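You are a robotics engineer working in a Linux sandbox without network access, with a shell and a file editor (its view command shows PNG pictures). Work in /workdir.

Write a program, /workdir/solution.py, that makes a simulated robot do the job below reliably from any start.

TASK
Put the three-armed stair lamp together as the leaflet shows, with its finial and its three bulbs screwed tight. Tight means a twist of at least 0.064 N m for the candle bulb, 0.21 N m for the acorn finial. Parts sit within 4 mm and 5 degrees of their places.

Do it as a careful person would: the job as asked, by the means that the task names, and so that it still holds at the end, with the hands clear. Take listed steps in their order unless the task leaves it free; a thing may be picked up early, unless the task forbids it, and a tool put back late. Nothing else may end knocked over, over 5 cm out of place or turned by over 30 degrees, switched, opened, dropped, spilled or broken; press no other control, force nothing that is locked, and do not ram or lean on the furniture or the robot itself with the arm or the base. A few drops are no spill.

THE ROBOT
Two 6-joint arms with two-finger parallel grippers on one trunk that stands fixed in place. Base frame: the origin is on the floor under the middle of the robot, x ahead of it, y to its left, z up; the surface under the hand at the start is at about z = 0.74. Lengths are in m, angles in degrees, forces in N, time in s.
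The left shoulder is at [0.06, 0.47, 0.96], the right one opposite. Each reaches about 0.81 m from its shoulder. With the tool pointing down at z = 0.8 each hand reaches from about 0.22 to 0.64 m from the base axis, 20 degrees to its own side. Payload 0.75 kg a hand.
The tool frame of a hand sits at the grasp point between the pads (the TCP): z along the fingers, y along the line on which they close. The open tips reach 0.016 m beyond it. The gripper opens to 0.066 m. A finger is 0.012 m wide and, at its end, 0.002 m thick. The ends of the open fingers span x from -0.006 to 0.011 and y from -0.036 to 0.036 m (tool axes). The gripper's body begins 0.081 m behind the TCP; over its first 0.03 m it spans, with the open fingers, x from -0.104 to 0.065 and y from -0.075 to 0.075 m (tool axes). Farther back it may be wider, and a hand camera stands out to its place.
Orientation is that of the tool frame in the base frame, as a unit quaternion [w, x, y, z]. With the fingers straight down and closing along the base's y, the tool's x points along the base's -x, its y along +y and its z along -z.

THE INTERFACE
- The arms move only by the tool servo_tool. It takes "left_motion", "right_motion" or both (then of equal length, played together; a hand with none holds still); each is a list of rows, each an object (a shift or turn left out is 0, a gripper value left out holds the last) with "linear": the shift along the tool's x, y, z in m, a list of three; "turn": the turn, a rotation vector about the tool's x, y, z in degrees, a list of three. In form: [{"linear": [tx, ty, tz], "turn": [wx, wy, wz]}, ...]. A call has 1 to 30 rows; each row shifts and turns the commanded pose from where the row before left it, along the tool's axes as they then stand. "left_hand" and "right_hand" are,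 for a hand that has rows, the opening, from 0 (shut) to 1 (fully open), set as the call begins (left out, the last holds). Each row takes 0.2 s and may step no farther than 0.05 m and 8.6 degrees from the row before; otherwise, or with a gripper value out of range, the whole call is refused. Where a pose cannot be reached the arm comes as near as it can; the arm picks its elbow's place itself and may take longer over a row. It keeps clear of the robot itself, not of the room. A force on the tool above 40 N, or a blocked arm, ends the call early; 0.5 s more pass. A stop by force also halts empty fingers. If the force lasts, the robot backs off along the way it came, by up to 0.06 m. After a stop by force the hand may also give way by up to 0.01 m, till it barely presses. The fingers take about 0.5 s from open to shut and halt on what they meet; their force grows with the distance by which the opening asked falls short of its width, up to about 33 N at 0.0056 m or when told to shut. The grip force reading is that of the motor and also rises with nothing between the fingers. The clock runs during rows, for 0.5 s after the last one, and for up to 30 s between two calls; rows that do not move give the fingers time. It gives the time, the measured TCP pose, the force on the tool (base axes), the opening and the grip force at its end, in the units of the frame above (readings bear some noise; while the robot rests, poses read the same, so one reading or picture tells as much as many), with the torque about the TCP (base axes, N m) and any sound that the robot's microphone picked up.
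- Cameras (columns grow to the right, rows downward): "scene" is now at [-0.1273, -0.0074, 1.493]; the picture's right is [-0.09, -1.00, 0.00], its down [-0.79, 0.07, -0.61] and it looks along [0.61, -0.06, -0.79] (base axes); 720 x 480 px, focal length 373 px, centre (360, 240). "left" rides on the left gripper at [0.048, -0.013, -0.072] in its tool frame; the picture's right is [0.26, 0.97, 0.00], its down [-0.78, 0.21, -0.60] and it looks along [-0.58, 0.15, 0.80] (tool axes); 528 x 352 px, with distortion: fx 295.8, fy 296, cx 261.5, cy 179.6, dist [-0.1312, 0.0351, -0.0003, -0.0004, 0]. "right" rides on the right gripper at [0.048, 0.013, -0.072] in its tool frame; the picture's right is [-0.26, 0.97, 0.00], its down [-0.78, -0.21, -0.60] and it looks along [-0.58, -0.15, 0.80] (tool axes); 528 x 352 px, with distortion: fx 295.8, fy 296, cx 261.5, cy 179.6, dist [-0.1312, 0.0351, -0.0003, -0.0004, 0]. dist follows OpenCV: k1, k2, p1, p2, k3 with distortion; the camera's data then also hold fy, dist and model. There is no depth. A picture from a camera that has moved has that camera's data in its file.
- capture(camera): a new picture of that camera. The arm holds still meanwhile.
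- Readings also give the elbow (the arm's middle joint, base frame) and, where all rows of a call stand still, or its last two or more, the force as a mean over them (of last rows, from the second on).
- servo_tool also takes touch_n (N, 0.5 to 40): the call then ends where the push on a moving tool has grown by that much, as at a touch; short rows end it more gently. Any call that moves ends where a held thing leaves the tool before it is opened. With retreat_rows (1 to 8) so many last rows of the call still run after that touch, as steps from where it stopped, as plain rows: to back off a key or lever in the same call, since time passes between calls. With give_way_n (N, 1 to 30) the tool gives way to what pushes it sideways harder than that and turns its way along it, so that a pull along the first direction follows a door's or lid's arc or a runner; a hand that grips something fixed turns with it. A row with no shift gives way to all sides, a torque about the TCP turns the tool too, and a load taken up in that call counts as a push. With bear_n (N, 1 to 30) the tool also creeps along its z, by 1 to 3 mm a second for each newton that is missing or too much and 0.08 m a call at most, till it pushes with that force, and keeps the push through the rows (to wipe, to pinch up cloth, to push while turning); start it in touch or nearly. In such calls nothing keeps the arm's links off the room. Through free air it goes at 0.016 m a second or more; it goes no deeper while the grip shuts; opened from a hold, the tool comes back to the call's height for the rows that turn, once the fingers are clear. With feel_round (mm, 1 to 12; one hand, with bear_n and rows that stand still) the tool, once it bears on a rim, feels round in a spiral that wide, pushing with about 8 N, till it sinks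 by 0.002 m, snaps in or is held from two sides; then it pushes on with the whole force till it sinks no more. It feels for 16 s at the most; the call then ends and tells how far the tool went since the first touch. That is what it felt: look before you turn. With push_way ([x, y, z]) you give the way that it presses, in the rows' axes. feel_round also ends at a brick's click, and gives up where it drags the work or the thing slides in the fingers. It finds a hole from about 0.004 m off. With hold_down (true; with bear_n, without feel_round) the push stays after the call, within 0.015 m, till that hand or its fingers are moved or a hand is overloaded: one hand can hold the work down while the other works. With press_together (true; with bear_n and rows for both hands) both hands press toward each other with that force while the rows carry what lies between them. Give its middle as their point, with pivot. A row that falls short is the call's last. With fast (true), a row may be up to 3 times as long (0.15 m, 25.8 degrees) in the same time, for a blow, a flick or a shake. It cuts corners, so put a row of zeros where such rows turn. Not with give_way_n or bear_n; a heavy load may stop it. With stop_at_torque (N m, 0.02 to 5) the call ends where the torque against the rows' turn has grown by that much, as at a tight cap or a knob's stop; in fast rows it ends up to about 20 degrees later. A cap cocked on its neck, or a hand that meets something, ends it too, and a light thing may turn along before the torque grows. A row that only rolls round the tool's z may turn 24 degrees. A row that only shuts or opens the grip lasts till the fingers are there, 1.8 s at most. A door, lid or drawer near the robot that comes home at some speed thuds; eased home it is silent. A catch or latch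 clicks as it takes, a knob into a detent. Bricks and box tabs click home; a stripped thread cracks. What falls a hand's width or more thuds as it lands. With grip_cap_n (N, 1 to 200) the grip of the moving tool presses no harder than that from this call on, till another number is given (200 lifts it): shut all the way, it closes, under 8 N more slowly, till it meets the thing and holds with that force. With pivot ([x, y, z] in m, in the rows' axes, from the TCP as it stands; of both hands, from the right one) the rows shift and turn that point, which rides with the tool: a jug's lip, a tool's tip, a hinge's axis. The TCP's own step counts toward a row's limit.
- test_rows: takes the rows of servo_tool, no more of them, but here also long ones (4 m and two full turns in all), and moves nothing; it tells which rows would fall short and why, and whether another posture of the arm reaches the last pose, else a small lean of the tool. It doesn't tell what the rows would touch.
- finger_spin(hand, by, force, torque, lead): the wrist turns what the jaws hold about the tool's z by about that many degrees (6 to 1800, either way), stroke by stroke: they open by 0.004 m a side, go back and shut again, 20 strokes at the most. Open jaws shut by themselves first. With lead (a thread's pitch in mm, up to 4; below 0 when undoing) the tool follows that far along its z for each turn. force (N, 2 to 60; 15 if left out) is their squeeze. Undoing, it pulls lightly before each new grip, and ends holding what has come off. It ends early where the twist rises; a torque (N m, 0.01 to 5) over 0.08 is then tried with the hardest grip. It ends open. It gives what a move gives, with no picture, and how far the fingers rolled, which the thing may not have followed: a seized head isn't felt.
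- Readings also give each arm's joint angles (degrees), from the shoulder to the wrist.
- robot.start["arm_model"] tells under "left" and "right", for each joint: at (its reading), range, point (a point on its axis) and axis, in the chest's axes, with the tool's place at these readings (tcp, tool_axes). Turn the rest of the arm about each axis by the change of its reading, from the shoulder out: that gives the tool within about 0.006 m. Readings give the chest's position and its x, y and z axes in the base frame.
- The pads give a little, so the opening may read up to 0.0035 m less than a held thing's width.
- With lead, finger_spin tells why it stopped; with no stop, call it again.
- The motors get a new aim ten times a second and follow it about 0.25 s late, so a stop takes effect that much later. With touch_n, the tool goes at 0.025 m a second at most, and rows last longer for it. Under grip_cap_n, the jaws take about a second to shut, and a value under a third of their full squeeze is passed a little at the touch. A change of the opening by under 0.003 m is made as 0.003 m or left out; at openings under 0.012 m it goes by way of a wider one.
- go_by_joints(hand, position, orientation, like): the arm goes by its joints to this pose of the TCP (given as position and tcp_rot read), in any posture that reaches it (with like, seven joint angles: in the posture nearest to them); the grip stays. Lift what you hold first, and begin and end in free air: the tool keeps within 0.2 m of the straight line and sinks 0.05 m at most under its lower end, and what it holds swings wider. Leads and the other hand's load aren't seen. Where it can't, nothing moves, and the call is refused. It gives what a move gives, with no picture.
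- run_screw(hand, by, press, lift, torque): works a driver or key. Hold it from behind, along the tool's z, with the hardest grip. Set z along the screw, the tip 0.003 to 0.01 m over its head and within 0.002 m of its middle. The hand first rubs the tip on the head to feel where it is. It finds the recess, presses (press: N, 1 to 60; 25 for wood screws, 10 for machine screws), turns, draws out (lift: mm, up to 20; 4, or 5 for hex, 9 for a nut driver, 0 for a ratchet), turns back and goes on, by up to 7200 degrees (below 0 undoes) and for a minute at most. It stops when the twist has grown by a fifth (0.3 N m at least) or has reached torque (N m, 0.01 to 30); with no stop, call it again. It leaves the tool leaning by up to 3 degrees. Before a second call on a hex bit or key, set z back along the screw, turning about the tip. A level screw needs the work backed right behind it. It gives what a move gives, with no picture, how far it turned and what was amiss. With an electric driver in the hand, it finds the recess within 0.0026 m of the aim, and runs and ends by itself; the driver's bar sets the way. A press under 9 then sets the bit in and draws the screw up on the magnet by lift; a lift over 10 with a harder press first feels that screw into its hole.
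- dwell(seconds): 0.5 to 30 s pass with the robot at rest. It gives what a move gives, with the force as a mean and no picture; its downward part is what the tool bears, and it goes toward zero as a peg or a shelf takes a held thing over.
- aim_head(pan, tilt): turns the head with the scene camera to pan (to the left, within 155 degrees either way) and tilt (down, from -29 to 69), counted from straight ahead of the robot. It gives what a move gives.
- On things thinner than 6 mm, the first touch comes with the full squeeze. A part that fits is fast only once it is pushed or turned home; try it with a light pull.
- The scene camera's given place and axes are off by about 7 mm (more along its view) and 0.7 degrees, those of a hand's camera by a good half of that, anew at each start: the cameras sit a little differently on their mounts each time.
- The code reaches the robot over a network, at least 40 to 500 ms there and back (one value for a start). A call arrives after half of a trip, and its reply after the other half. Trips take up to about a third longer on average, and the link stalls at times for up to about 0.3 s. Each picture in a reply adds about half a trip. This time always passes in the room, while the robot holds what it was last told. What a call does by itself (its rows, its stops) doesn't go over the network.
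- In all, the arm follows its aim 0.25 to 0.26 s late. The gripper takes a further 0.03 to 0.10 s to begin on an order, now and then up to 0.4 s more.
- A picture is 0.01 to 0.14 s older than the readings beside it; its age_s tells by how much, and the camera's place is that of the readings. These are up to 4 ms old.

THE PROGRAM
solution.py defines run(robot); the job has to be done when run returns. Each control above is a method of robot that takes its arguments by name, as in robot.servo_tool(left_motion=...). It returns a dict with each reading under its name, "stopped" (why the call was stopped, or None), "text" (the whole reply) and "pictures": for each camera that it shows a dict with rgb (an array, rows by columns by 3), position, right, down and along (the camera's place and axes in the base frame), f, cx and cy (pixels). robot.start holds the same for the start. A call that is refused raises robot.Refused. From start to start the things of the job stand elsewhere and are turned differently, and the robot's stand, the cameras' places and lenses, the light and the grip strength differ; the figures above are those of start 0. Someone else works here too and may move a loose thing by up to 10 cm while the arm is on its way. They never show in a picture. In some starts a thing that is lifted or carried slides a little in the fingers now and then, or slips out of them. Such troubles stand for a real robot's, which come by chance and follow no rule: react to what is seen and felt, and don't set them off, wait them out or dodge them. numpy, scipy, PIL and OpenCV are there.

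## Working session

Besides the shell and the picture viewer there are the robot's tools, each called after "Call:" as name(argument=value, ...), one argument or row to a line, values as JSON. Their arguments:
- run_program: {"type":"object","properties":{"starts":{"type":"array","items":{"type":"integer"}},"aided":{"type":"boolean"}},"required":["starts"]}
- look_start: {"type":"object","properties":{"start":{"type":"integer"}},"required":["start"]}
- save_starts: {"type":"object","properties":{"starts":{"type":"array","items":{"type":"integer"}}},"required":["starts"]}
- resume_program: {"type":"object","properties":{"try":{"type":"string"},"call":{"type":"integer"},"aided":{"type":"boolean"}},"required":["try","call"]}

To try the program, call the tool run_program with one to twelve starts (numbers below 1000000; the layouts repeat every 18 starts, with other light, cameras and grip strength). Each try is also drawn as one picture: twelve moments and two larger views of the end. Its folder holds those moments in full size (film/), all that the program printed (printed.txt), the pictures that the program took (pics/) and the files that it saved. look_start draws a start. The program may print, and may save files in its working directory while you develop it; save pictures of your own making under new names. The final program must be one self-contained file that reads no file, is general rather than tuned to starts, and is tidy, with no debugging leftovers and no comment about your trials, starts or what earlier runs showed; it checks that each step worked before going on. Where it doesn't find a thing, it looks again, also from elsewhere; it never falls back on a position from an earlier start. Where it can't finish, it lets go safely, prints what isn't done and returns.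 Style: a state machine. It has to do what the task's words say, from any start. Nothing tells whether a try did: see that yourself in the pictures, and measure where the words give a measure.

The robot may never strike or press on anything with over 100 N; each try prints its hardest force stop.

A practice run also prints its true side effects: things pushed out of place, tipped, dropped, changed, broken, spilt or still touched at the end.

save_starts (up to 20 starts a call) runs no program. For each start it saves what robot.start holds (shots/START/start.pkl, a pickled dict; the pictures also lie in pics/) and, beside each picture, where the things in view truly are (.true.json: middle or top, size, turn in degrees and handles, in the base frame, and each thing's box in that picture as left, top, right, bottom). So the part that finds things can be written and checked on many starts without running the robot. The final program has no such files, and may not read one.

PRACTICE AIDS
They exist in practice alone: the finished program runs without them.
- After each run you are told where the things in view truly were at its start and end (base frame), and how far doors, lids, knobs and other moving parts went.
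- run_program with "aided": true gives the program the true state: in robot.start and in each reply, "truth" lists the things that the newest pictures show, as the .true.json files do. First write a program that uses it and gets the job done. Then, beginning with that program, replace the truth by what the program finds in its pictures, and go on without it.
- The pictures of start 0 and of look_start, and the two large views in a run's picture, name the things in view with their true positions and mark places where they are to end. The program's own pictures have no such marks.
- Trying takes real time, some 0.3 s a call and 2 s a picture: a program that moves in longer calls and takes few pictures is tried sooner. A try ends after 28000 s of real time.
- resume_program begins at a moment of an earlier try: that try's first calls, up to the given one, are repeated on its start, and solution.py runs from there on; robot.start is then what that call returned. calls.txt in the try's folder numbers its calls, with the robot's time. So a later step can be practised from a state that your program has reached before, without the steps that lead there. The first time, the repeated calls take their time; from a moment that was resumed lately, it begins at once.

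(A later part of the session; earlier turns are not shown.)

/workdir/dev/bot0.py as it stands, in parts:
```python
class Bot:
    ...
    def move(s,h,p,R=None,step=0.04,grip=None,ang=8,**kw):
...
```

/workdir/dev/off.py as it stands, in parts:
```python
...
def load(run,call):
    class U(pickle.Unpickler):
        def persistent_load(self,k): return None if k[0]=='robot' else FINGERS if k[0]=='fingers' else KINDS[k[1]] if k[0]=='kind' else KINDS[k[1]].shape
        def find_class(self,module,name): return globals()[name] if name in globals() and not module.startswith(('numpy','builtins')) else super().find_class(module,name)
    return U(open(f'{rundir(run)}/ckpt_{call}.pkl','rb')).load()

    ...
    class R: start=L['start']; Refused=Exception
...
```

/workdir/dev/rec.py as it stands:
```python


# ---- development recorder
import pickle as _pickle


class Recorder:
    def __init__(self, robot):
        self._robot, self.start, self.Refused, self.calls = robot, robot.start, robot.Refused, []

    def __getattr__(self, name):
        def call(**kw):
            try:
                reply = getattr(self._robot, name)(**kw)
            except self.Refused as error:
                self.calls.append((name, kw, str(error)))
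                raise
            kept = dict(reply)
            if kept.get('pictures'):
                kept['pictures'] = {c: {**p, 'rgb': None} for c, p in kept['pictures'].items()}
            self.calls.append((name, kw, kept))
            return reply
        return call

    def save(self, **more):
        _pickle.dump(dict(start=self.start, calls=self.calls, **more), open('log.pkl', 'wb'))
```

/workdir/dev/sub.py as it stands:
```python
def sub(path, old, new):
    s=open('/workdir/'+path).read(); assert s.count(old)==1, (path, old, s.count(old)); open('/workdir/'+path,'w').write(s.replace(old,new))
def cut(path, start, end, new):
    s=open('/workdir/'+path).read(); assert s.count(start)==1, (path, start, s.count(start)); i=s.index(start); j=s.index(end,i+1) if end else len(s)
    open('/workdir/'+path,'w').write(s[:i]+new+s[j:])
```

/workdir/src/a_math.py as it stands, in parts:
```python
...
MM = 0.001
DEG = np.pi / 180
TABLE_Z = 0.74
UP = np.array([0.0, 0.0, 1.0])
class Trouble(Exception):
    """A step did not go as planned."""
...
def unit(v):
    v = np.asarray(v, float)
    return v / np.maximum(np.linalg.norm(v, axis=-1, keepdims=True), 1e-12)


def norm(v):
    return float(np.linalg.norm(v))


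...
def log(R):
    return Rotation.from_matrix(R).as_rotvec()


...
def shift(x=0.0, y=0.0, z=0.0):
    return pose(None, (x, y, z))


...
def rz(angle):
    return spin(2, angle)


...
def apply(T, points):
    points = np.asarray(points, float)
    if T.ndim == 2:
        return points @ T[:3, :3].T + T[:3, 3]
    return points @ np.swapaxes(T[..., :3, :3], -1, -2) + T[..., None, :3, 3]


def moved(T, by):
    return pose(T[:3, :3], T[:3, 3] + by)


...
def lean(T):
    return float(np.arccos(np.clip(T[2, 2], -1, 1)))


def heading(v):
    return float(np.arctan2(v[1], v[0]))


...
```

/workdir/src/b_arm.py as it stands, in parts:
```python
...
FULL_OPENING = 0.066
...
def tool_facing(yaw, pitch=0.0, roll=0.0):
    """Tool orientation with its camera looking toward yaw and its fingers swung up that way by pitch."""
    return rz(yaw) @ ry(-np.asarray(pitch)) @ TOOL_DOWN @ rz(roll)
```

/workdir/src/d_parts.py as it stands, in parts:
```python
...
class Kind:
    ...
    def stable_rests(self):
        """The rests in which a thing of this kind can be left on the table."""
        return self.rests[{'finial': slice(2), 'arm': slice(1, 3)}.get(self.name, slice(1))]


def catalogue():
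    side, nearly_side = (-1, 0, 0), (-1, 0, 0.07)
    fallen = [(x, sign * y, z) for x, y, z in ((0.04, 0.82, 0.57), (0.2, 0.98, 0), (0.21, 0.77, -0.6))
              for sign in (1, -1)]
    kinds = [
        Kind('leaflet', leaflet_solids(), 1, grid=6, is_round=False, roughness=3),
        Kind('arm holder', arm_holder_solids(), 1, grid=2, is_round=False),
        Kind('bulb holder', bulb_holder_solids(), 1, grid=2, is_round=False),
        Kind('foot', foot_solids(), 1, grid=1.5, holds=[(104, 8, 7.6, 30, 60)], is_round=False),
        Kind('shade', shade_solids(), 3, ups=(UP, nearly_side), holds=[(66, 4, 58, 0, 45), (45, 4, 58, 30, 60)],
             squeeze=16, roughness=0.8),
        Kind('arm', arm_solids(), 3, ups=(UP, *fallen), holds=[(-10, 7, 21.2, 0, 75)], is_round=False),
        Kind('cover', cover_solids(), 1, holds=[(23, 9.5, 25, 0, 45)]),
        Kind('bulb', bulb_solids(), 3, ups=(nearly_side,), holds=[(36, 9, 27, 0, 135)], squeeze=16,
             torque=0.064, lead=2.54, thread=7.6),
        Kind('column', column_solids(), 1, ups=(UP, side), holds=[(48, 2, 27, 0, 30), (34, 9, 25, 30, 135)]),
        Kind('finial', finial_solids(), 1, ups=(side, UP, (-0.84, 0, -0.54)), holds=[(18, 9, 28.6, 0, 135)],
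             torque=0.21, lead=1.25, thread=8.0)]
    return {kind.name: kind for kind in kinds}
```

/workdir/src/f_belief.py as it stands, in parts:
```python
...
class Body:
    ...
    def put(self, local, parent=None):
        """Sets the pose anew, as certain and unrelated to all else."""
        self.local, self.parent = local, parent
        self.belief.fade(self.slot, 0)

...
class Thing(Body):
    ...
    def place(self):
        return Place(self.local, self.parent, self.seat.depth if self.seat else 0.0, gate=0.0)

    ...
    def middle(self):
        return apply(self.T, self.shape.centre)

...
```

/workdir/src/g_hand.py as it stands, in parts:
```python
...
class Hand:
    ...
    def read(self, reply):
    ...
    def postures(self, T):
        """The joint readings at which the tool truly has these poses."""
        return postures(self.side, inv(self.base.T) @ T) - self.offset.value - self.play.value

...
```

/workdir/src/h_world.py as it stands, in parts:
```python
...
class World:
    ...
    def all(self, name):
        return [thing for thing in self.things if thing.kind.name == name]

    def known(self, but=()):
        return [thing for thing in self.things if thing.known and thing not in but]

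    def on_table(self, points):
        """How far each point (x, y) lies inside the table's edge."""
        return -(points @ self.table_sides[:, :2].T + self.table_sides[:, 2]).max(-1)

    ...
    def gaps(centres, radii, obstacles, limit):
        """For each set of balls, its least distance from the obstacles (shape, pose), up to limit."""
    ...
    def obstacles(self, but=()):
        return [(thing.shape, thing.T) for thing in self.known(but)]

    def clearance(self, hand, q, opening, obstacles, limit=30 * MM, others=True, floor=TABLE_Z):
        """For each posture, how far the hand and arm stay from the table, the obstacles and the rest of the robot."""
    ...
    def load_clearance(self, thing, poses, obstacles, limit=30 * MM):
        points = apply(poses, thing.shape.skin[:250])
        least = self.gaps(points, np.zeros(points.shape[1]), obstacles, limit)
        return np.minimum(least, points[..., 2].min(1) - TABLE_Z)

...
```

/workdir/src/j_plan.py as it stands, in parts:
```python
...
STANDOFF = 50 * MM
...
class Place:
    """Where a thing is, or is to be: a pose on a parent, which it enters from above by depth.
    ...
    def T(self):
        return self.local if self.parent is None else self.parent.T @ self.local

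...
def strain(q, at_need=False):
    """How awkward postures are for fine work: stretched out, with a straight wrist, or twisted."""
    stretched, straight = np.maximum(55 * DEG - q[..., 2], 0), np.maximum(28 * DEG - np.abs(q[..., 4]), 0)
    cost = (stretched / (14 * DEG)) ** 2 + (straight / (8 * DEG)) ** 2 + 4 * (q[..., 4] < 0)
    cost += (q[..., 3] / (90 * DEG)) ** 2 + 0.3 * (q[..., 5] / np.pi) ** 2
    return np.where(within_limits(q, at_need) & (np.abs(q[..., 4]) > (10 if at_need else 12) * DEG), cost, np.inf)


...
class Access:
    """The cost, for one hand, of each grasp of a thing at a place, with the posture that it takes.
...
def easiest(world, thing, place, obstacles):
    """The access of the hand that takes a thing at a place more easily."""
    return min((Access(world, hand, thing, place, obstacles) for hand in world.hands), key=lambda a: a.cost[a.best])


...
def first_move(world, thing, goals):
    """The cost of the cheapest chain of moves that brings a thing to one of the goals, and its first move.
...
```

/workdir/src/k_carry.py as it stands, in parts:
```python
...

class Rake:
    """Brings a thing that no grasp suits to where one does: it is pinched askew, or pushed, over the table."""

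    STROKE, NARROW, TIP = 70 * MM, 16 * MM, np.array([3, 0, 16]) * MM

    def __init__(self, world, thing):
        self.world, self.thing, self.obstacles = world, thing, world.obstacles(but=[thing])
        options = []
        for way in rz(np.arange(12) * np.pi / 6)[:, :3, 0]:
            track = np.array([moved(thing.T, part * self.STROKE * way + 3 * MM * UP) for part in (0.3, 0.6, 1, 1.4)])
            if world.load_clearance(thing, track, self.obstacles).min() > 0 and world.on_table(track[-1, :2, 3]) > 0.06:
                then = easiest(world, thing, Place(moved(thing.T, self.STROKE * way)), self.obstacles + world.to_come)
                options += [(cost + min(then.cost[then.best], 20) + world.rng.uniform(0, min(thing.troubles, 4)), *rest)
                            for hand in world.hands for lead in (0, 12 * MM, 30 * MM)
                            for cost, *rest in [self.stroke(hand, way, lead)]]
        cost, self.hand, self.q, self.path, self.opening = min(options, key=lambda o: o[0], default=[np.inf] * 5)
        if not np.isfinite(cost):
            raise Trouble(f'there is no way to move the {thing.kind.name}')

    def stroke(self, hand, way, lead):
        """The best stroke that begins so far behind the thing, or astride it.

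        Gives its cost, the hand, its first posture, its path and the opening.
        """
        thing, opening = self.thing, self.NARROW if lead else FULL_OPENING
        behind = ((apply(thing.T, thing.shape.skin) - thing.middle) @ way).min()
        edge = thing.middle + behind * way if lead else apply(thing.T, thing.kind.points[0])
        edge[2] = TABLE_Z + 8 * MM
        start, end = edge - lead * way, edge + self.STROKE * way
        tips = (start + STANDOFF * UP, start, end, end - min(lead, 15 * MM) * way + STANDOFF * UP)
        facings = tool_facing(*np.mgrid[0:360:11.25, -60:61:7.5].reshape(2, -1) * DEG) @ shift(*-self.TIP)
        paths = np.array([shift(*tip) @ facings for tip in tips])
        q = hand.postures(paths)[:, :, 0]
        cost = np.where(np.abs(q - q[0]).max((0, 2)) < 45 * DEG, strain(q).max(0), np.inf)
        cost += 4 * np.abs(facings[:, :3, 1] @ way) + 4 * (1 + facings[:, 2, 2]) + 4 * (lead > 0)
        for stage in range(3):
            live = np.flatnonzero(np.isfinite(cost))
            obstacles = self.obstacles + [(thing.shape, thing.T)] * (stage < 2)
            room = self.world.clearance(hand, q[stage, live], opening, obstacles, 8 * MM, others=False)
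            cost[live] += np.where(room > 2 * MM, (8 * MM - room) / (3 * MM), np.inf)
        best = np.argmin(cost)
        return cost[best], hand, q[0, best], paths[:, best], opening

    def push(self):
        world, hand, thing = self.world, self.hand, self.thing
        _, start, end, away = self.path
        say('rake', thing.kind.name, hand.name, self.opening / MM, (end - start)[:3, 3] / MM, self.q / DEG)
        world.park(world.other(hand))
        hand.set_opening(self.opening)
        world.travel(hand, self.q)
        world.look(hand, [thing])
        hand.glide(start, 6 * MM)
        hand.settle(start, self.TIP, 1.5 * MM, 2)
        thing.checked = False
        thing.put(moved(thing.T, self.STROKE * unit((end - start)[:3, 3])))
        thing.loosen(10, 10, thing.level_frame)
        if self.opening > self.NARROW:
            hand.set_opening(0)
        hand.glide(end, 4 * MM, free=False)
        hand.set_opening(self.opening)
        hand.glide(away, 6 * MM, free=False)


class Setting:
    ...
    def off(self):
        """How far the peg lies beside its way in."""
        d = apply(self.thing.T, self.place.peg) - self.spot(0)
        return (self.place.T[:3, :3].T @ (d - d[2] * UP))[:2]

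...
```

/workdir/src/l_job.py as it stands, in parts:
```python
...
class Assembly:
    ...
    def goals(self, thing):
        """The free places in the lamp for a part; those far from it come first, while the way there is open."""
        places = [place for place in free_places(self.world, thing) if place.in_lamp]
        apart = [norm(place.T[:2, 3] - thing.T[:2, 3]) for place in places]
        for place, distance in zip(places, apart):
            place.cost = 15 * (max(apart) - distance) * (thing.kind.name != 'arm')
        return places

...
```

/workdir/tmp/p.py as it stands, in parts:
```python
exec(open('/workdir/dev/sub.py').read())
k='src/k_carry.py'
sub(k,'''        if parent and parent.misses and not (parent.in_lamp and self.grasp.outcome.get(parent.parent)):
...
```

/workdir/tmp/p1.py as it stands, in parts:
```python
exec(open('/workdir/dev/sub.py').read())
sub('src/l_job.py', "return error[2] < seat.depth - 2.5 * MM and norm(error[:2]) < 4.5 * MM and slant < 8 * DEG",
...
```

View /workdir/tmp/a.png

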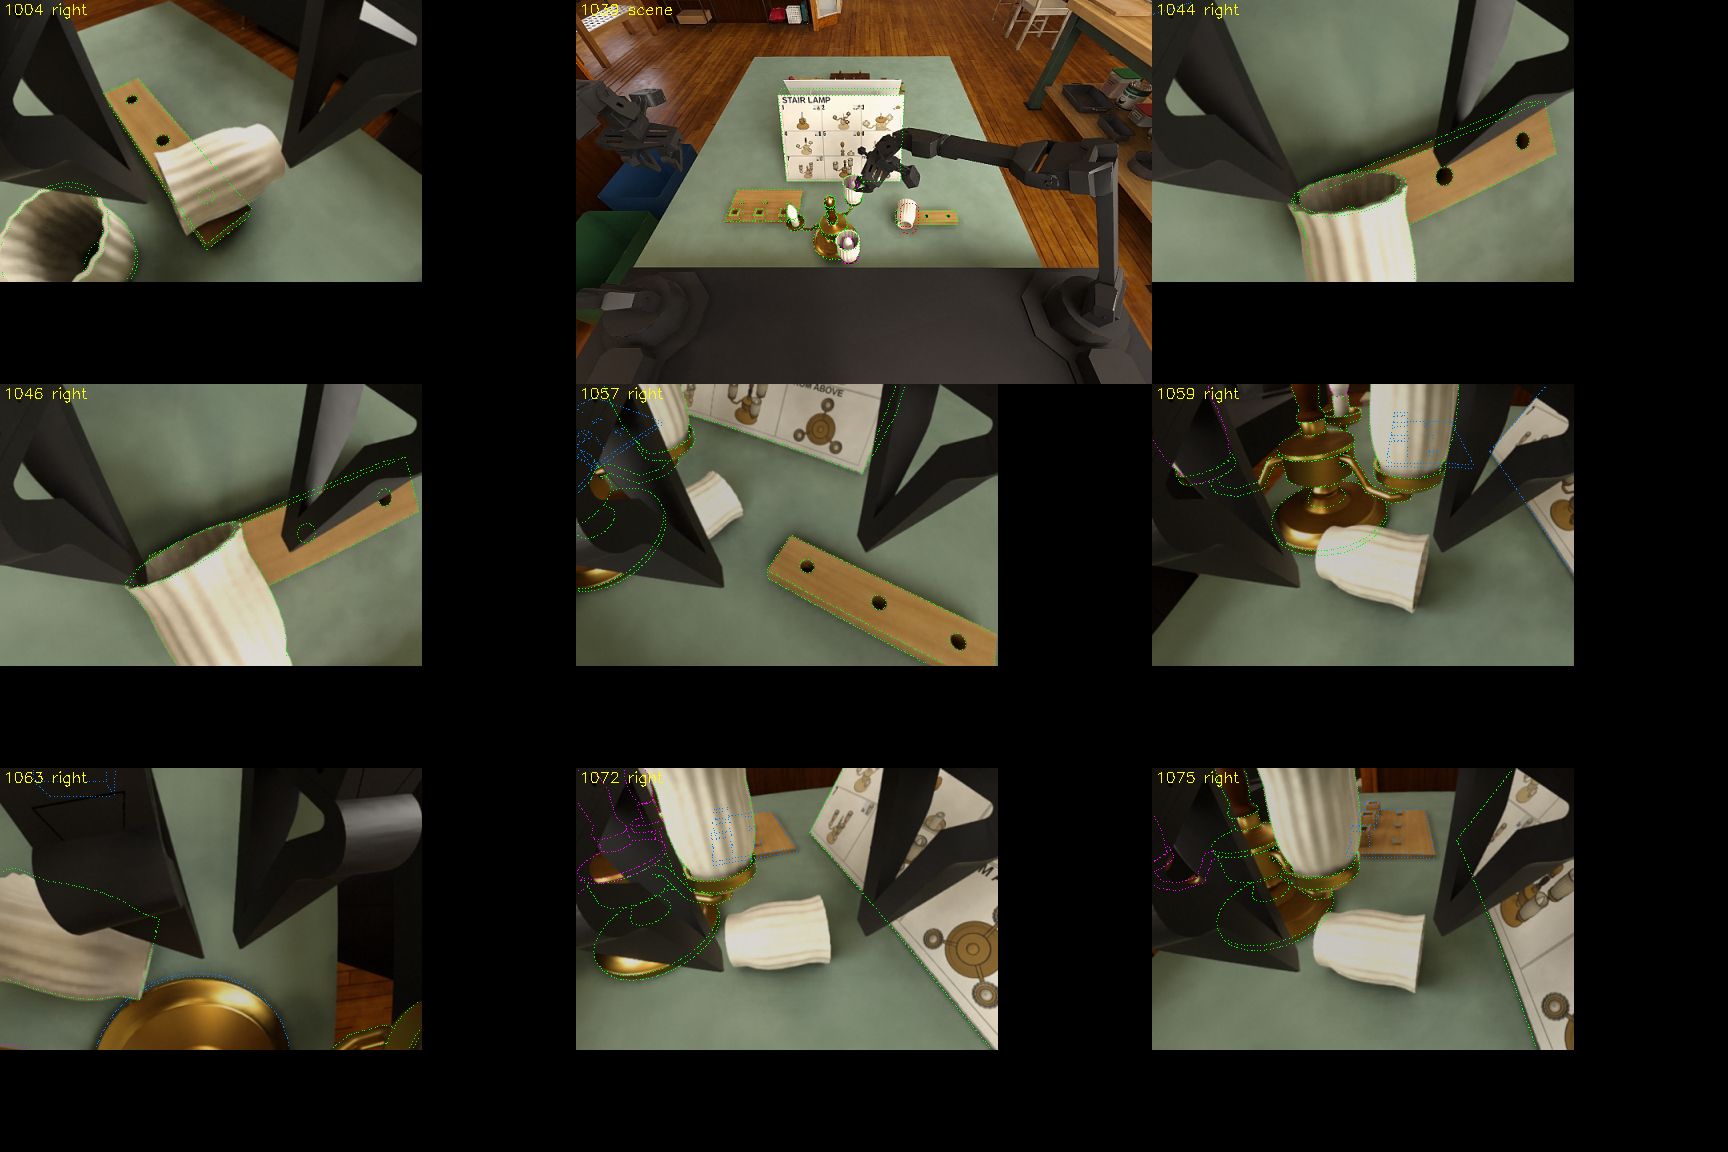

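```bash
cd /workdir && grep -n "def truth_near" -A14 dev/rec.py; python3 - <<'E'
import pickle,numpy as np
L=pickle.load(open('/workdir/runs/031_start105/log.pkl','rb'))
for i,c in enumerate(L['calls']):
    if c[0]=='capture' and 994<i<1078:
        t=[x for x in c[2].get('truth',[]) if 'shade' in x['name']]
        print(i+1,c[1]['camera'],[(x.get('center'),x.get('yaw')) for x in t if x['center'][2]<0.8 and x['center'][0]<0.47])
for i in range(1043,1053):
    c=L['calls'][i]; 
    if isinstance(c[2],dict) and 'right_position' in c[2]: print(i+1,c[0],c[2]['right_position'],c[2]['right_contact_force'],c[2]['right_grip_width'])
E
grep -n "def shade_solids" -A14 src/d_parts.py
```

```text
52:def shade_solids():
53-    outside = [(22.8, 0), (23.3, 10), (27.5, 22.4), (29, 34.2), (28.6, 53.2), (27.2, 64.9), (29.5, 80)]
54-    return [Lathe(outside + [(r - 2.7, z) for r, z in outside[::-1]], WHITE)]
55-
56-
57-def bulb_holder_solids():
58-    return [Block((-100, 100), (-22, 22), (0, 20), WOOD)] + [Bore(6.5, 5, 20, WOOD, T) for T in BULB_HOLES]
59-
60-
61-def arm_holder_solids():
62-    solids = [Block((-118, 118), (-69, 69), (0, 6.7), WOOD)]
63-    for T in ARM_POCKETS:
64-        solids += [Block((-15.1, 15.1), (-15.1, 15.1), (5.7, 34.1), WOOD, T),
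65-                   Block((-9, 9), (-9, 9), (12, 34.1), WOOD, T, hollow=True),
66-                   Block((-9, 9), (-9, 9), (12, 43), WOOD, T, hollow=True),Traceback (most recent call last):
  File "<stdin>", line 6, in <module>
KeyError: 'center'
```

```bash
cd /workdir && python3 - <<'E'
import pickle,numpy as np
L=pickle.load(open('/workdir/runs/031_start105/log.pkl','rb'))
first=True
for i,c in enumerate(L['calls']):
    if c[0]=='capture' and 994<i<1078:
        t=[x for x in c[2].get('truth',[]) if 'shade' in x['name']]
        if first and t: print(t[0]); first=False
        key=[k for k in (t[0] if t else {}) if k in('position','pos','middle','top','centre')]
        if key: print(i+1,c[1]['camera'],[(x[key[0]],x.get('yaw')) for x in t if x[key[0]][2]<0.8 and x[key[0]][0]<0.47])
for i in range(1043,1053):
    c=L['calls'][i]; 
    if isinstance(c[2],dict) and 'right_position' in c[2]: print(i+1,c[0],c[2]['right_position'],c[2]['right_contact_force'],c[2]['right_grip_width'],c[2]['right_joint angles'],len(c[1].get('right_motion',[])))
E
cat dev/off.py; ls runs/031_start105 | grep ckpt_10; sed -n 92,99p src/d_parts.py
```

```text
{'name': 'fluted shade', 'centre': [0.267, -0.307, 0.82], 'size': [0.06, 0.057, 0.08], 'yaw': -42.0, 'tilt': 0, 'foot_top_z': [0.78, 0.86]}
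996 right []
1002 right [([0.376, -0.129, 0.787], -102.0)]
1004 right [([0.376, -0.129, 0.787], -102.0)]
1009 right [([0.376, -0.129, 0.787], -102.0)]
1011 right [([0.376, -0.129, 0.787], -102.0)]
1017 right [([0.376, -0.129, 0.787], -102.0)]
1021 right [([0.376, -0.129, 0.787], -102.0)]
1024 right [([0.376, -0.129, 0.787], -102.0)]
1029 right [([0.376, -0.129, 0.787], -102.0)]
1031 right [([0.376, -0.129, 0.787], -102.0)]
1033 right [([0.376, -0.129, 0.787], -102.0)]
1038 right [([0.376, -0.129, 0.787], -102.0)]
1039 scene [([0.376, -0.129, 0.787], -102.0)]
1044 right [([0.376, -0.129, 0.787], -102.0)]
1046 right [([0.375, -0.127, 0.787], -85.0)]
1057 right [([0.379, -0.005, 0.767], -103.0)]
1059 right [([0.379, -0.005, 0.767], -103.0)]
1063 right [([0.379, -0.005, 0.767], -103.0)]
1072 right [([0.439, 0.017, 0.767], -98.0)]
1075 right [([0.439, 0.017, 0.767], -98.0)]
1078 right [([0.439, 0.017, 0.767], -98.0)]
1045 servo_tool [0.4182, -0.1383, 0.8022] [6.4, 3.8, -1.3] 0.0658 [32.8, 61.9, 0.0, 46.3, 25.6, 102.8, 41.7] 3
1047 servo_tool [0.4043, -0.1256, 0.7899] [-5.6, -4.5, 1.6] 0.0658 [36.9, 70.5, 0.0, 32.0, 22.0, 113.1, 35.7] 7
1048 servo_tool [0.4026, -0.127, 0.7885] [0.7, -1.0, 0.9] 0.0658 [37.0, 70.5, 0.0, 32.4, 21.7, 113.3, 34.7] 3
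1049 servo_tool [0.3958, -0.1263, 0.7835] [1.2, 0.5, -0.8] 0.0658 [37.5, 70.5, 0.0, 33.8, 21.7, 113.0, 34.7] 4
1050 servo_tool [0.3963, -0.1261, 0.7832] [1.5, 1.1, -0.5] 0.0658 [37.5, 70.5, 0.0, 33.8, 21.7, 112.8, 34.7] 2
1051 servo_tool [0.3972, -0.1259, 0.787] [-0.8, 0.9, 3.3] 0.0038 [37.3, 70.3, 0.0, 33.5, 22.3, 113.2, 34.8] 7
1052 dwell [0.3972, -0.1259, 0.787] [-0.9, -0.2, 3.5] 0.0038 [37.3, 70.3, 0.0, 33.5, 22.3, 113.3, 34.8] 0
1053 servo_tool [0.3974, -0.1275, 0.7841] [-4.3, -3.8, 1.6] 0.0658 [37.3, 70.3, 0.0, 34.0, 21.9, 112.8, 34.8] 3
# exec this: offline access to the sources and to checkpoints.  job=load('016_start39',170)
import glob,pickle,io,sys,types,time
exec(''.join(open(f).read() for f in sorted(glob.glob('/workdir/src/*.py'))))
np.set_printoptions(precision=2,suppress=True,linewidth=200)
def say(*a): print(*[np.round(w,2) if isinstance(w,(float,np.ndarray)) else w for w in a])
def note_fit(*a): pass
def truth_near(*a): return ''
Setting.say=lambda *a: None
KINDS=catalogue(); FINGERS=Shape(finger_solids())
def rundir(run): return glob.glob(f'/workdir/runs/*{run}')[-1]
def log_of(run): return pickle.load(open(rundir(run)+'/log.pkl','rb'))
def load(run,call):
    class U(pickle.Unpickler):
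        def persistent_load(self,k): return None if k[0]=='robot' else FINGERS if k[0]=='fingers' else KINDS[k[1]] if k[0]=='kind' else KINDS[k[1]].shape
        def find_class(self,module,name): return globals()[name] if name in globals() and not module.startswith(('numpy','builtins')) else super().find_class(module,name)
    return U(open(f'{rundir(run)}/ckpt_{call}.pkl','rb')).load()

NAMES = {'lamp foot': 'foot', 'lamp arm': 'arm', 'fluted shade': 'shade', 'hub cover': 'cover', 'turned column': 'column',
         'candle bulb': 'bulb', 'acorn finial': 'finial', 'bulb holder': 'bulb holder', 'arm holder': 'arm holder',
         'leaflet': 'leaflet'}


def pic_files(run):
    import os
    d=rundir(run); L=log_of(run)
    return dict(zip([i+1 for i,c in enumerate(L['calls']) if c[0]=='capture'],[f for f in sorted(glob.glob(d+'/pics/*.png'),key=lambda f:int(os.path.basename(f).split('_')[0])) if not os.path.basename(f).startswith('000')]))

_W={}
def scene_at(run,call):
    """(world, view, truth) as believed at a look of a run; hands are posed roughly"""
    import copy
    L=log_of(run); n=next(n for n in L['notes'] if n[0]=='look' and n[1]==call); files=pic_files(run)
    class R: start=L['start']; Refused=Exception
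    global catalogue
    catalogue=lambda: KINDS
    if run not in _W: _W[run]=World(R)
    w=_W[run]
    def view_of(n):
        cam=n[2]; p=dict(L['calls'][n[1]-1][2]['pictures'][cam]); p['rgb']=cv2.imread(files[n[1]])[:,:,::-1]
        c=table_colour(p['rgb']); v=View(p,n[3],np.array([137.,150,124]) if c is None else c); return v
    if w.table_sides is None: w.find_table(view_of(next(n for n in L['notes'] if n[0]=='look')))
    r=next(c[2] for c in L['calls'][:call][::-1] if c[0]!='capture' and not isinstance(c[2],str))
    for h,(T,o,off) in zip(w.hands,n[5]):
        h.read(r); h.offset.value=off.copy(); h.play.value*=0; h.base.local=np.eye(4); h.base.local=T@inv(h.T)
    v=view_of(n); v.camera=w.eye if n[2]=='scene' else w.hands[n[2]=='right'].camera
    v.camera.local=inv(v.camera.parent.T)@v.T
    w.belief.P*=0
    for t in w.things: t.known=False; t.put(np.eye(4))
    for i,name,T,o in n[4]: w.things[i].known=True; w.things[i].put(T)
    v.camera.loosen(0.3,2,v.T)
    w.mask_robot(v)
    return w,v,L['calls'][call-1][2].get('truth',[])

def draw(v,shape,T,im,col):
    for x,y in Contour(v,shape,T,(),spacing=3).found: im[int(y+.5),int(x+.5)]=col

def montage(ims,cols,scale=1,path='/workdir/tmp/a.png'):
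    h,w=max(i.shape[0] for i in ims),max(i.shape[1] for i in ims); rows=-(-len(ims)//cols); out=np.zeros((rows*h,cols*w,3),np.uint8)
    for k,i in enumerate(ims): out[k//cols*h:k//cols*h+i.shape[0],k%cols*w:k%cols*w+i.shape[1]]=i
    cv2.imwrite(path,cv2.resize(out[:,:,::-1],None,fx=scale,fy=scale,interpolation=cv2.INTER_AREA if scale<1 else cv2.INTER_CUBIC))
ckpt_1004.pkl
ckpt_1039.pkl
ckpt_1059.pkl
ckpt_1072.pkl
ckpt_1075.pkl
ckpt_1078.pkl
ckpt_1081.pkl
ckpt_1084.pkl
ckpt_1087.pkl
ckpt_1090.pkl
ckpt_1093.pkl
ckpt_1096.pkl
ckpt_1099.pkl
    and the least and greatest tilt of the hand from the axis (degrees). An arm can also be held by its block,
    even askew, for the pads then turn it square.
    A screwed part needs a torque, and sinks by its thread, a lead for each turn.
    """

    def __init__(self, name, solids, count, grid=1.0, ups=(UP,), holds=(), squeeze=200, is_round=True,
                 torque=0.0, lead=0.0, thread=0.0, roughness=0.15):
        self.name, self.count, self.is_round, self.squeeze = name, count, is_round, squeeze
```

```bash
cd /workdir && cat src/i_find.py; sed -n 95,171p src/f_belief.py
```

```text
# ---------------------------------------------------------------- finding things

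class Search:
    """Finds things in one view by trying their rests all over the table."""

    def __init__(self, world, view, but=()):
        self.world, self.view = world, view
        self.evidence = view.share - np.float32(0.45)
        self.evidence[..., WHITE] *= np.clip((view.signal[..., 0] - 0.45) / 0.3, 0.1, 1)  # a shade is dark inside
        self.evidence[(view.robot_depth < 9) | ~world.table_in(view)] = 0
        self.evidence[[0, -1]] = self.evidence[:, [0, -1]] = 0
        for thing in world.known(but):
            self.explain(thing)

    def explain(self, thing):
        """What a known thing covers speaks for no other; only holders and the leaflet leave room before them."""
        kind = thing.kind
        covered = np.any([self.view.covered_by(apply(thing.T, piece), 4 if kind.name == 'leaflet' else 1)[0]
                          for piece in kind.shape.pieces], 0)
        if kind.material == WOOD:
            self.evidence[covered, BRASS] -= 0.6 * np.maximum(self.evidence[covered, WOOD], 0)
        self.evidence[covered, slice(None) if kind.is_part else kind.material] = -0.05

    def colour_score(self, kind, poses, offsets=np.zeros((1, 3))):
        """For each pose and each shift of it, how well the colours under the shape suit it."""
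        points = apply(poses, kind.probes)[:, None] + offsets[:, None]
        return self.evidence[(*self.view.cells(self.view.pixels(points)), kind.probe_material)] @ kind.probe_weight

    def guesses(self, kind, centre, radius, count):
        """The poses, unlike each other, that suit the colours best."""
        step = np.clip(kind.shape.radius / 16, 2.5 * MM, 8 * MM)
        grid = np.mgrid[0.15:0.9:step, -0.8:0.8:step, 0:1].reshape(3, -1).T
        in_reach = np.hypot(grid[:, 0] - shoulder(1)[0], np.abs(grid[:, 1]) - shoulder(1)[1]) < 0.76
        grid = grid[(np.linalg.norm(grid[:, :2] - centre[:2], axis=1) < radius) & (in_reach | (not kind.is_part))]
        promising = cv2.dilate(np.ascontiguousarray(self.evidence[..., kind.material]), np.ones((3, 3))) > 0.05
        poses, scores = [], []
        for rest in kind.rests:
            mark = apply(rest, kind.mark)
            heights = (10 * MM, 40 * MM, 70 * MM) if kind.name == 'shade' else (mark[2],)
            spots = grid[np.any([promising[self.view.cells(self.view.pixels(grid + (TABLE_Z + z) * UP))]
                                 for z in heights], 0)]
            for yaw in kind.yaws(rest) if len(spots) else ():
                T = shift(z=TABLE_Z) @ rz(yaw) @ shift(*-mark[:2]) @ rest
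                score = self.colour_score(kind, T[None], spots)[0]
                for k in np.argsort(-score)[:200]:
                    poses.append(moved(T, spots[k]))
                    scores.append(score[k] + 0.1 * (len(kind.yaws(rest)) == 1))
        if not poses:
            return []
        poses, scores, chosen = np.array(poses), np.array(scores), []
        ends = kind.shape.radius * np.vstack([np.zeros(3), np.eye(3)[2 if kind.is_round else 0:]])
        ends = apply(poses, kind.shape.centre + ends)
        while len(chosen) < count and scores.max() > 0.03:
            best = np.argmax(scores)
            chosen.append(poses[best])
            scores[np.linalg.norm(ends - ends[best], axis=2).max(1) < min(0.6 * kind.shape.radius, 0.025)] = -1
        return chosen

    def quality(self, kind, fit):
        """How well a fit is borne out by edges, by the colours inside it and by those around it; at most about 1."""
        if fit is None or fit.edges < Fit.LEAST_EDGES:
            return 0.0
        inside = self.colour_score(kind, fit.T[None])[0, 0]
        contrast = fit.contour.outline_score(fit.T, np.zeros((1, 6)), 2)[0]
        return 0.5 * fit.support + min(0.6 * inside, 3 * inside - 0.2) + 0.3 * contrast - 0.003 * fit.surprise

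    def fit(self, thing, T):
        """The quality and the fit for a thing that rests near a pose."""
        kind, world, into, J = thing.kind, self.world, adjoint(inv(T)), self.view.camera.jacobian()
        root = into @ adjoint(shift(*apply(T, kind.shape.centre))) * kind.rest_error(kind.yaw_step / DEG / 2, 3)
        spread = root @ root.T + into @ J @ world.belief.P @ J.T @ into.T
        others = world.in_front_of(self.view, thing, T)
        fit = best_fit(self.view, kind.shape, T, spread, others, kind.is_round, world.rng)
        return self.quality(kind, fit), fit

    def best(self, thing, centre=np.zeros(2), radius=9.0, count=8):
        """The quality and the fit of the likeliest pose for a thing."""
        kind, world = thing.kind, self.world
        likely = [T for T in [thing.T] + [place.T for place in free_places(world, thing)]
                  if norm(T[:2, 3] - centre[:2]) < radius and T[2, 3] > TABLE_Z - 5 * MM]
        mirages = [spot for name, spot in world.mirages if name == kind.name and self.view.camera is world.eye]
        fits = [self.fit(thing, T) for T in self.guesses(kind, centre, radius, count) + likely
                if all(norm(apply(T, kind.shape.centre) - spot) > 0.025 for spot in mirages)]
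        return max(fits, key=lambda pair: pair[0], default=(0.0, None))

    def revise(self, thing):
        """Adopts another way of lying for a thing if this view clearly speaks for it; tells whether it did."""
        kept, (quality, fit) = self.fit(thing, thing.T)[0], self.best(thing, thing.middle, 0.04, 5)
        say('revise', thing.kind.name, kept, quality, fit and fit.T[:3, 2] @ thing.T[:3, 2])
        if quality < max(kept + 0.08, 0.55) or fit.T[:3, 2] @ thing.T[:3, 2] > 0.9:
            return False
        self.adopt(thing, fit)
        return True

    def has_sunk(self, thing):
        """Adopts the place in the lamp over which a part stood, if it is seen there; tells whether it did."""
        for place in free_places(self.world, thing):
            if place.in_lamp and norm(place.error(thing)[:2]) < 25 * MM and place.error(thing)[2] > -15 * MM:
                thing.seat = place
                thing.take_seat(shift(z=thing.kind.thread / 2))
                thing.loosen(0, thing.kind.thread / MM / 2 * UP, thing.T)
                return bool(self.world.measure(self.view, thing, True))
        return False

    def find(self, thing, least, centre=np.zeros(2), radius=9.0):
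        """Adopts the likeliest pose for a thing, if its quality is at least so high."""
        quality, fit = self.best(thing, centre, radius)
        say('find', thing.kind.name, self.world.things.index(thing), quality, fit and apply(fit.T, thing.shape.centre) / MM)
        if quality > least:
            self.adopt(thing, fit)
        return thing.known

    def adopt(self, thing, fit):
        """Takes it that a thing lies as fitted; a foot keeps its turn as far as the fit leaves that open."""
        before = thing.T
        thing.put(fit.guess)
        error = thing.kind.rest_error(20, 20)
        thing.loosen(error[:3] / DEG, error[3:] / MM, thing.level_frame)
        thing.known, thing.checked, thing.done, thing.misses, thing.seat = True, False, False, 0, None
        self.world.learn(self.view, thing, fit)
        if thing.kind.name == 'foot':
            thing.local = min((thing.local @ T for T in SLOTS), key=lambda T: gap(T, before)[1])
            if any(cover.in_lamp for cover in self.world.all('cover')):
                thing.put(pose(before[:3, :3], thing.T[:3, 3]))
                thing.loosen(4 * UP, 3 - 2 * UP, thing.T)
        self.explain(thing)
    def pull(self, goal, degrees, millimetres, frame, other=None):
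        """Takes in that it lies at the goal pose, this closely along a frame's axes, as seen from another."""
        error = np.r_[np.ones(3) * degrees * DEG, np.ones(3) * millimetres * MM]
        H = adjoint(inv(frame) @ self.T) @ self.against(other)
        self.belief.update(H, untwist(inv(frame) @ goal @ inv(self.T) @ frame), np.diag(error ** 2))


class Thing(Body):
    """A part of the lamp, a holder or the leaflet."""

    def __init__(self, belief, kind):
        super().__init__(belief, np.eye(4))
        self.kind, self.shape = kind, kind.shape
        self.known = self.checked = self.done = False
        self.misses = self.troubles = self.turns = 0
        self.seat = self.grip = None

    @property
    def place(self):
        return Place(self.local, self.parent, self.seat.depth if self.seat else 0.0, gate=0.0)

    @property
    def in_lamp(self):
        return self.known and self.seat is not None and self.seat.in_lamp

    @property
    def is_loose(self):
        return self.kind.is_part and self.kind.name != 'foot' and not self.in_lamp

    @property
    def may_lie_otherwise(self):
        """Whether it is a small part on the table, whose ends and rests look alike from some sides."""
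        return self.seat is None and self.kind.name in ('finial', 'column', 'bulb')

    @property
    def doubtful(self):
        """Whether it needs a close look: a part that has had none, or a thing that pictures keep missing."""
        return (self.kind.is_part and not self.checked) or (self.misses >= 3 and not self.in_lamp)

    @property
    def spins_idly(self):
        """Whether a screwed part has been given far more turns than its thread has."""
        return (self.turns - 2.5) * self.kind.lead * MM > 1.5 * self.kind.thread

    @property
    def held_firmly(self):
        """Whether it is a lamp arm held by the flats of its block, where it can sink but not turn."""
        return self.grip is not None and self.grip[0] < -60 * MM

    def take_seat(self, off=np.eye(4)):
        """Takes it that the thing stands in its seat, or just this far off it."""
        self.put(self.seat.local @ off, self.seat.parent)
        self.loosen(0.5, 0.5, self.T)

    def plays(self):
        """Covariances of ever larger moves that it may have made unnoticed."""
        if self.held_firmly:
            return [self.covariance(0, size * UP, self.T) for size in (0.5, 2, 5)]
        if self.grip is not None:
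            frame = pose(self.parent.T[:3, :3], apply(self.T, self.grip))
            return [self.covariance(size * np.array([0.4, 1, 0.4]), size * np.array([0.4, 0.1, 0.4]), frame)
                    for size in (2, 6, 15)]
        if self.kind.name in ('foot', 'arm holder', 'bulb holder'):
            return [self.covariance(1.5 * size * UP, size * (1 - UP), self.level_frame) for size in (1, 4)]
        if self.done:
            swings = [self.covariance(size * UP, 0, self.parent.T) for size in (2, 5) if self.kind.name == 'arm']
            return [self.covariance(0.5, 0.5, self.level_frame) + swing for swing in [0] + swings]
        return [self.covariance(degrees, millimetres, self.level_frame)
                for degrees, millimetres in ((1, 1), (np.array([3, 3, 6]), 4))]

    @property
    def middle(self):
        return apply(self.T, self.shape.centre)

    @property
    def level_frame(self):
        return shift(*self.middle)
```

```bash
cd /workdir && python3 - <<'E'
exec(open('/workdir/dev/sub.py').read())
sub('src/d_parts.py',"holds=[(66, 4, 58, 0, 45), (45, 4, 58, 30, 60)]","holds=[(66, 4, 58, 0, 45), (45, 4, 58, 30, 135)]")
sub('src/d_parts.py',"{'finial': slice(2), 'arm': slice(1, 3)}","{'finial': slice(2), 'shade': slice(2), 'arm': slice(1, 3)}")
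E
cat > tmp/t1.py <<'E'
exec(open('/workdir/dev/off.py').read())
for call in (1059,1072,1075):
    job=load('031_start105',call); w=job.world; t=w.things[6]
    t0=time.time(); cost,move=first_move(w,t,job.goals(t))
    print(call,t.middle/MM,t.T[:3,2],cost,time.time()-t0)
    if move: print('  ',move.hand.name,t.kind.pitch[move.grasp]/DEG,t.kind.yaw[move.grasp]/DEG,move.source.cost[move.grasp],move.target.place.T[:3,3]/MM,move.target.place.T[:3,2],move.target.place.in_lamp)
E
python3 tmp/t1.py
```

```text
1059 [381.16  -8.15 769.31] [ 0.96 -0.26  0.07] inf 0.03433680534362793
1072 [441.61  13.24 769.32] [ 0.98 -0.18  0.07] inf 0.02890324592590332
1075 [442.23  13.11 769.32] [ 0.98 -0.17  0.07] inf 0.02806878089904785
```

```bash
cd /workdir && cat > tmp/t1.py <<'E'
exec(open('/workdir/dev/off.py').read())
for call in (1059,1072):
    job=load('031_start105',call); w=job.world; t=w.things[6]
    print(call,[(o.kind.name,(o.middle/MM).round()) for o in w.known() if o.kind.name in('shade','leaflet','foot')])
    for h in w.hands:
        a=Access(w,h,t,t.place,[])
        ok=np.flatnonzero(np.isfinite(a.cost)); print(h.name,len(ok))
        for r in ok[np.argsort(a.cost[ok])][:400:12]:
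            rooms=[(round(w.clearance(h,a.q[r][None],0.066,[(o.shape,o.T)],others=False)[0]/MM),o.kind.name) for o in w.known(but=[t])]
            print('   ',t.kind.points[r][2]/MM,round(t.kind.pitch[r]/DEG),round(t.kind.yaw[r]/DEG),a.cost[r].round(1),a.tools[r][:3,2],sorted(rooms)[:2])
E
python3 tmp/t1.py
```

```text
1059 [('leaflet', array([656.,  79., 873.])), ('foot', array([315.,  91., 834.])), ('shade', array([408.,  35., 866.])), ('shade', array([218.,  42., 865.])), ('shade', array([381.,  -8., 769.]))]
left 49
    45.0 -90 180 0.3 [ 0.07 -0.02 -1.  ] [(-26, 'bulb'), (-22, 'shade')]
    45.0 -98 165 2.3 [ 0.12 -0.3  -0.95] [(-29, 'shade'), (-18, 'bulb')]
    45.0 105 0 2.9 [ 0.31 -0.09 -0.95] [(-16, 'shade'), (-15, 'arm')]
    45.0 68 330 4.0 [-0.44 -0.36 -0.82] [(-29, 'shade'), (-26, 'bulb')]
    45.0 -75 150 11.7 [-0.32 -0.41 -0.85] [(-36, 'shade'), (-28, 'bulb')]
right 60
    45.0 -98 180 0.4 [ 0.19 -0.05 -0.98] [(-22, 'shade'), (-17, 'arm')]
    45.0 52 15 2.0 [-0.48  0.34 -0.81] [(-14, 'shade'), (-11, 'arm')]
    45.0 98 0 2.6 [ 0.19 -0.05 -0.98] [(-22, 'shade'), (-15, 'arm')]
    45.0 82 15 3.1 [ 0.01  0.26 -0.96] [(-24, 'bulb'), (-18, 'shade')]
    66.0 -45 210 4.7 [-0.55  0.52 -0.66] [(0, 'arm'), (2, 'arm')]
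1072 [('leaflet', array([656.,  79., 873.])), ('foot', array([315.,  91., 834.])), ('shade', array([408.,  35., 866.])), ('shade', array([218.,  42., 865.])), ('shade', array([442.,  13., 769.]))]
left 53
    45.0 98 0 0.5 [ 0.2  -0.04 -0.98] [(-32, 'shade'), (-28, 'bulb')]
    45.0 -90 180 2.2 [ 0.07 -0.01 -1.  ] [(-31, 'shade'), (-22, 'bulb')]
    45.0 105 15 3.0 [ 0.36  0.19 -0.91] [(-29, 'bulb'), (-21, 'shade')]
    45.0 120 345 3.8 [ 0.51 -0.32 -0.8 ] [(-30, 'shade'), (-25, 'finial')]
    45.0 -105 150 9.5 [ 0.23 -0.53 -0.82] [(-29, 'bulb'), (-28, 'cover')]
right 42
    45.0 -98 195 0.4 [ 0.24  0.22 -0.95] [(-21, 'shade'), (-20, 'bulb')]
    45.0 135 0 2.2 [ 0.74 -0.13 -0.66] [(-28, 'bulb'), (-22, 'shade')]
    45.0 98 30 3.1 [ 0.27  0.45 -0.85] [(-21, 'shade'), (-20, 'bulb')]
    45.0 105 0 4.6 [ 0.32 -0.06 -0.95] [(-34, 'bulb'), (-27, 'shade')]
```

```bash
cd /workdir && cat > dev/drops.py <<'E'
# drops.py RUN CALL KIND N : scatter a dropped part round the lamp; can it be taken or raked?
exec(open('/workdir/dev/off.py').read())
say=lambda *a:None
run,call,name,N=sys.argv[1],int(sys.argv[2]),sys.argv[3],int(sys.argv[4])
job=load(run,call); w=job.world; rng=np.random.default_rng(1)
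t=[x for x in w.all(name) if not x.in_lamp][0]; t.seat=None; foot=job.foot; res={}; bad=[]; t0=time.time(); rk=[]
for k in range(N):
    while True:
        r,a=rng.uniform(0.07,0.17),rng.uniform(0,2*np.pi)
        rests=[x for x in t.kind.rests if lean(x)>10*DEG] or t.kind.rests
        T=rz(rng.uniform(0,2*np.pi))@rests[rng.integers(len(rests))]
        T=moved(T,np.r_[foot.T[:2,3]+r*np.array([np.cos(a),np.sin(a)])-apply(T,t.shape.centre)[:2],TABLE_Z])
        t.put(T)
        if w.on_table(t.middle[:2])>0.03 and w.gaps(apply(T,t.shape.skin[:250])[None],np.zeros(250),w.obstacles(but=[t]),0.01)[0]>0: break
    t.troubles=1; out=''
    for n in range(4):
        if easiest(w,t,t.place,w.obstacles(but=[t])).open: out+='G'; break
        t1=time.time()
        try: R=Rake(w,t)
        except Trouble: out+='X'; break
        finally: rk.append(time.time()-t1)
        out+='r'; t.put(R.outcome if hasattr(R,'outcome') else moved(t.T,R.STROKE*unit((R.path[2]-R.path[1])[:3,3]))); t.troubles+=1
    res[out]=res.get(out,0)+1
    if out[-1]!='G': bad.append((out,round(r/MM),round(a/DEG),(t.middle[:2]/MM).round().tolist(),round(heading(t.T[:3,2])/DEG)))
print(name,res,'rake time',np.mean(rk or [0]).round(1),bad[:12])
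E
python3 dev/drops.py 031_start105 1072 shade 40 & python3 dev/drops.py 031_start105 828 bulb 40; wait; ls runs/031_start105 | grep ckpt | tr '\n' ' '
```

```text
shade {'G': 35, 'rG': 3, 'X': 2} rake time 0.7 [('X', 101, 113, [276.0, 185.0], -152), ('X', 132, 90, [315.0, 223.0], 144)]
bulb {'G': 25, 'X': 4, 'rG': 11} rake time 0.6 [('X', 165, 112, [253.0, 243.0], 152), ('X', 92, 230, [257.0, 21.0], -70), ('X', 101, 113, [276.0, 184.0], -152), ('X', 82, 130, [263.0, 154.0], 34)]
ckpt_1004.pkl ckpt_1039.pkl ckpt_1059.pkl ckpt_1072.pkl ckpt_1075.pkl ckpt_1078.pkl ckpt_1081.pkl ckpt_1084.pkl ckpt_1087.pkl ckpt_1090.pkl ckpt_1093.pkl ckpt_1096.pkl ckpt_1099.pkl ckpt_119.pkl ckpt_148.pkl ckpt_184.pkl ckpt_210.pkl ckpt_246.pkl ckpt_266.pkl ckpt_339.pkl ckpt_357.pkl ckpt_397.pkl ckpt_413.pkl ckpt_461.pkl ckpt_498.pkl ckpt_527.pkl ckpt_559.pkl ckpt_59.pkl ckpt_651.pkl ckpt_683.pkl ckpt_737.pkl ckpt_774.pkl ckpt_828.pkl ckpt_863.pkl ckpt_87.pkl ckpt_899.pkl ckpt_948.pkl ckpt_985.pkl 
```

```bash
cd /workdir && python3 - <<'E'
exec(open('/workdir/dev/sub.py').read())
cut('src/k_carry.py','class Rake:','    def push(self):','''class Rake:
    """Brings a thing that no grasp suits to where one does: it is pinched askew, or pushed, over the table."""

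    NARROW, TIP = 16 * MM, np.array([3, 0, 16]) * MM
    STARTS = [(0, 0)] + [(lead * MM, aside) for lead in (12, 30) for aside in (0, -0.7, 0.7)]

    def __init__(self, world, thing):
        self.world, self.thing, self.obstacles = world, thing, world.obstacles(but=[thing])
        ways = rz(np.arange(12) * np.pi / 6)[:, :3, 0]
        options = [(cost + then + world.rng.uniform(0, min(thing.troubles, 4)), move, *rest)
                   for move in np.vstack([70 * MM * ways, 35 * MM * ways])
                   for then in [self.prospect(move)] if np.isfinite(then)
                   for hand in world.hands for lead, aside in self.STARTS
                   for cost, *rest in [self.stroke(hand, move, lead, aside)]]
        best = min(options, key=lambda option: option[0], default=[np.inf])
        if not np.isfinite(best[0]):
            raise Trouble(f'there is no way to move the {thing.kind.name}')
        self.move, self.hand, self.q, self.path, self.opening = best[1:]

    def prospect(self, move):
        """The cost of taking the thing after it has moved so; infinite if there is no room for that move."""
        world, thing = self.world, self.thing
        track = np.array([moved(thing.T, part * move + 3 * MM * UP) for part in (0.3, 0.6, 1, 1.4)])
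        if world.load_clearance(thing, track, self.obstacles).min() <= 0 or world.on_table(track[-1, :2, 3]) < 0.06:
            return np.inf
        then = easiest(world, thing, Place(moved(thing.T, move)), self.obstacles + world.to_come)
        return min(then.cost[then.best], 20) + 0.1 / norm(move)

    def stroke(self, hand, move, lead, aside):
        """The best stroke that begins astride the thing, or so far behind it and so far toward one of its ends.

        Gives its cost, the hand, its first posture, its path and the opening.
        """
        thing, way, opening = self.thing, unit(move), self.NARROW if lead else FULL_OPENING
        outline = apply(thing.T, thing.shape.skin) - thing.middle
        across = outline @ np.cross(UP, way)
        line = aside * (across * np.sign(aside)).max()
        behind = (outline[np.argsort(np.abs(across - line))[:len(outline) // 3]] @ way).min()
        edge = thing.middle + behind * way + line * np.cross(UP, way) if lead else apply(thing.T, thing.kind.points[0])
        edge[2] = TABLE_Z + 8 * MM
        start, end = edge - lead * way, edge + move
        facings = tool_facing(*np.mgrid[0:360:11.25, -67.5:68:7.5].reshape(2, -1) * DEG) @ shift(*-self.TIP)
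        back = shift(z=-STANDOFF)
        paths = np.array([shift(*start) @ facings @ back, shift(*start) @ facings, shift(*end) @ facings,
                          shift(*end - min(lead, 15 * MM) * way) @ facings @ back])
        q = hand.postures(paths)[:, :, 0]
        cost = np.where(np.abs(q - q[0]).max((0, 2)) < 45 * DEG, strain(q).max(0), np.inf)
        cost += 4 * np.abs(facings[:, :3, 1] @ way) + 4 * (1 + facings[:, 2, 2]) + 4 * (lead > 0) + 6 * abs(aside)
        for stage in range(4):
            live = np.flatnonzero(np.isfinite(cost))
            obstacles = self.obstacles + [(thing.shape, thing.T)] * (stage < 2)
            room = self.world.clearance(hand, q[stage, live], opening, obstacles, 8 * MM, others=False)
            cost[live] += np.where(room > 2 * MM, (8 * MM - room) / (3 * MM), np.inf)
        best = np.argmin(cost)
        return cost[best], hand, q[0, best], paths[:, best], opening

''')
sub('src/k_carry.py',"thing.put(moved(thing.T, self.STROKE * unit((end - start)[:3, 3])))","thing.put(moved(thing.T, self.move))")
E
sed -i 's/R.outcome if hasattr(R,.outcome.) else moved(t.T,R.STROKE\*unit((R.path\[2\]-R.path\[1\])\[:3,3\]))/moved(t.T,R.move)/' dev/drops.py
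python3 dev/drops.py 031_start105 1072 shade 40 & python3 dev/drops.py 031_start105 828 bulb 40; wait
cat > tmp/t1.py <<'E'
exec(open('/workdir/dev/off.py').read())
for call in (1059,1072,1075):
    job=load('031_start105',call); w=job.world; t=w.things[6]
    try:
        R=Rake(w,t); print(call,R.move/MM,R.hand.name,R.q/DEG,R.opening,R.path[1][:3,3]/MM,R.path[1][:3,2])
    except Trouble as e: print(call,e)
E
python3 tmp/t1.py
```

```text
shade {'G': 35, 'rG': 4, 'X': 1} rake time 4.2 [('X', 101, 113, [276.0, 185.0], -152)]
bulb {'G': 25, 'rX': 1, 'rG': 11, 'X': 3} rake time 3.6 [('rX', 165, 112, [253.0, 208.0], 152), ('X', 92, 230, [257.0, 21.0], -70), ('X', 101, 113, [276.0, 184.0], -152), ('X', 82, 130, [263.0, 154.0], 34)]
1059 [ 17.5  -30.31   0.  ] right [36.8  60.51 48.95 36.77 79.56 72.44] 0.066 [414.74 -23.59 758.87] [-0.43  0.43 -0.79]
1072 [35.   60.62  0.  ] right [35.22 41.42 87.87 50.65 39.32 88.37] 0.016 [451.58 -47.1  758.87] [ 0.    0.61 -0.79]
1075 [35.   60.62  0.  ] right [34.21 39.16 92.59 52.93 38.55 84.6 ] 0.016 [443.27 -62.77 758.87] [ 0.    0.61 -0.79]
```

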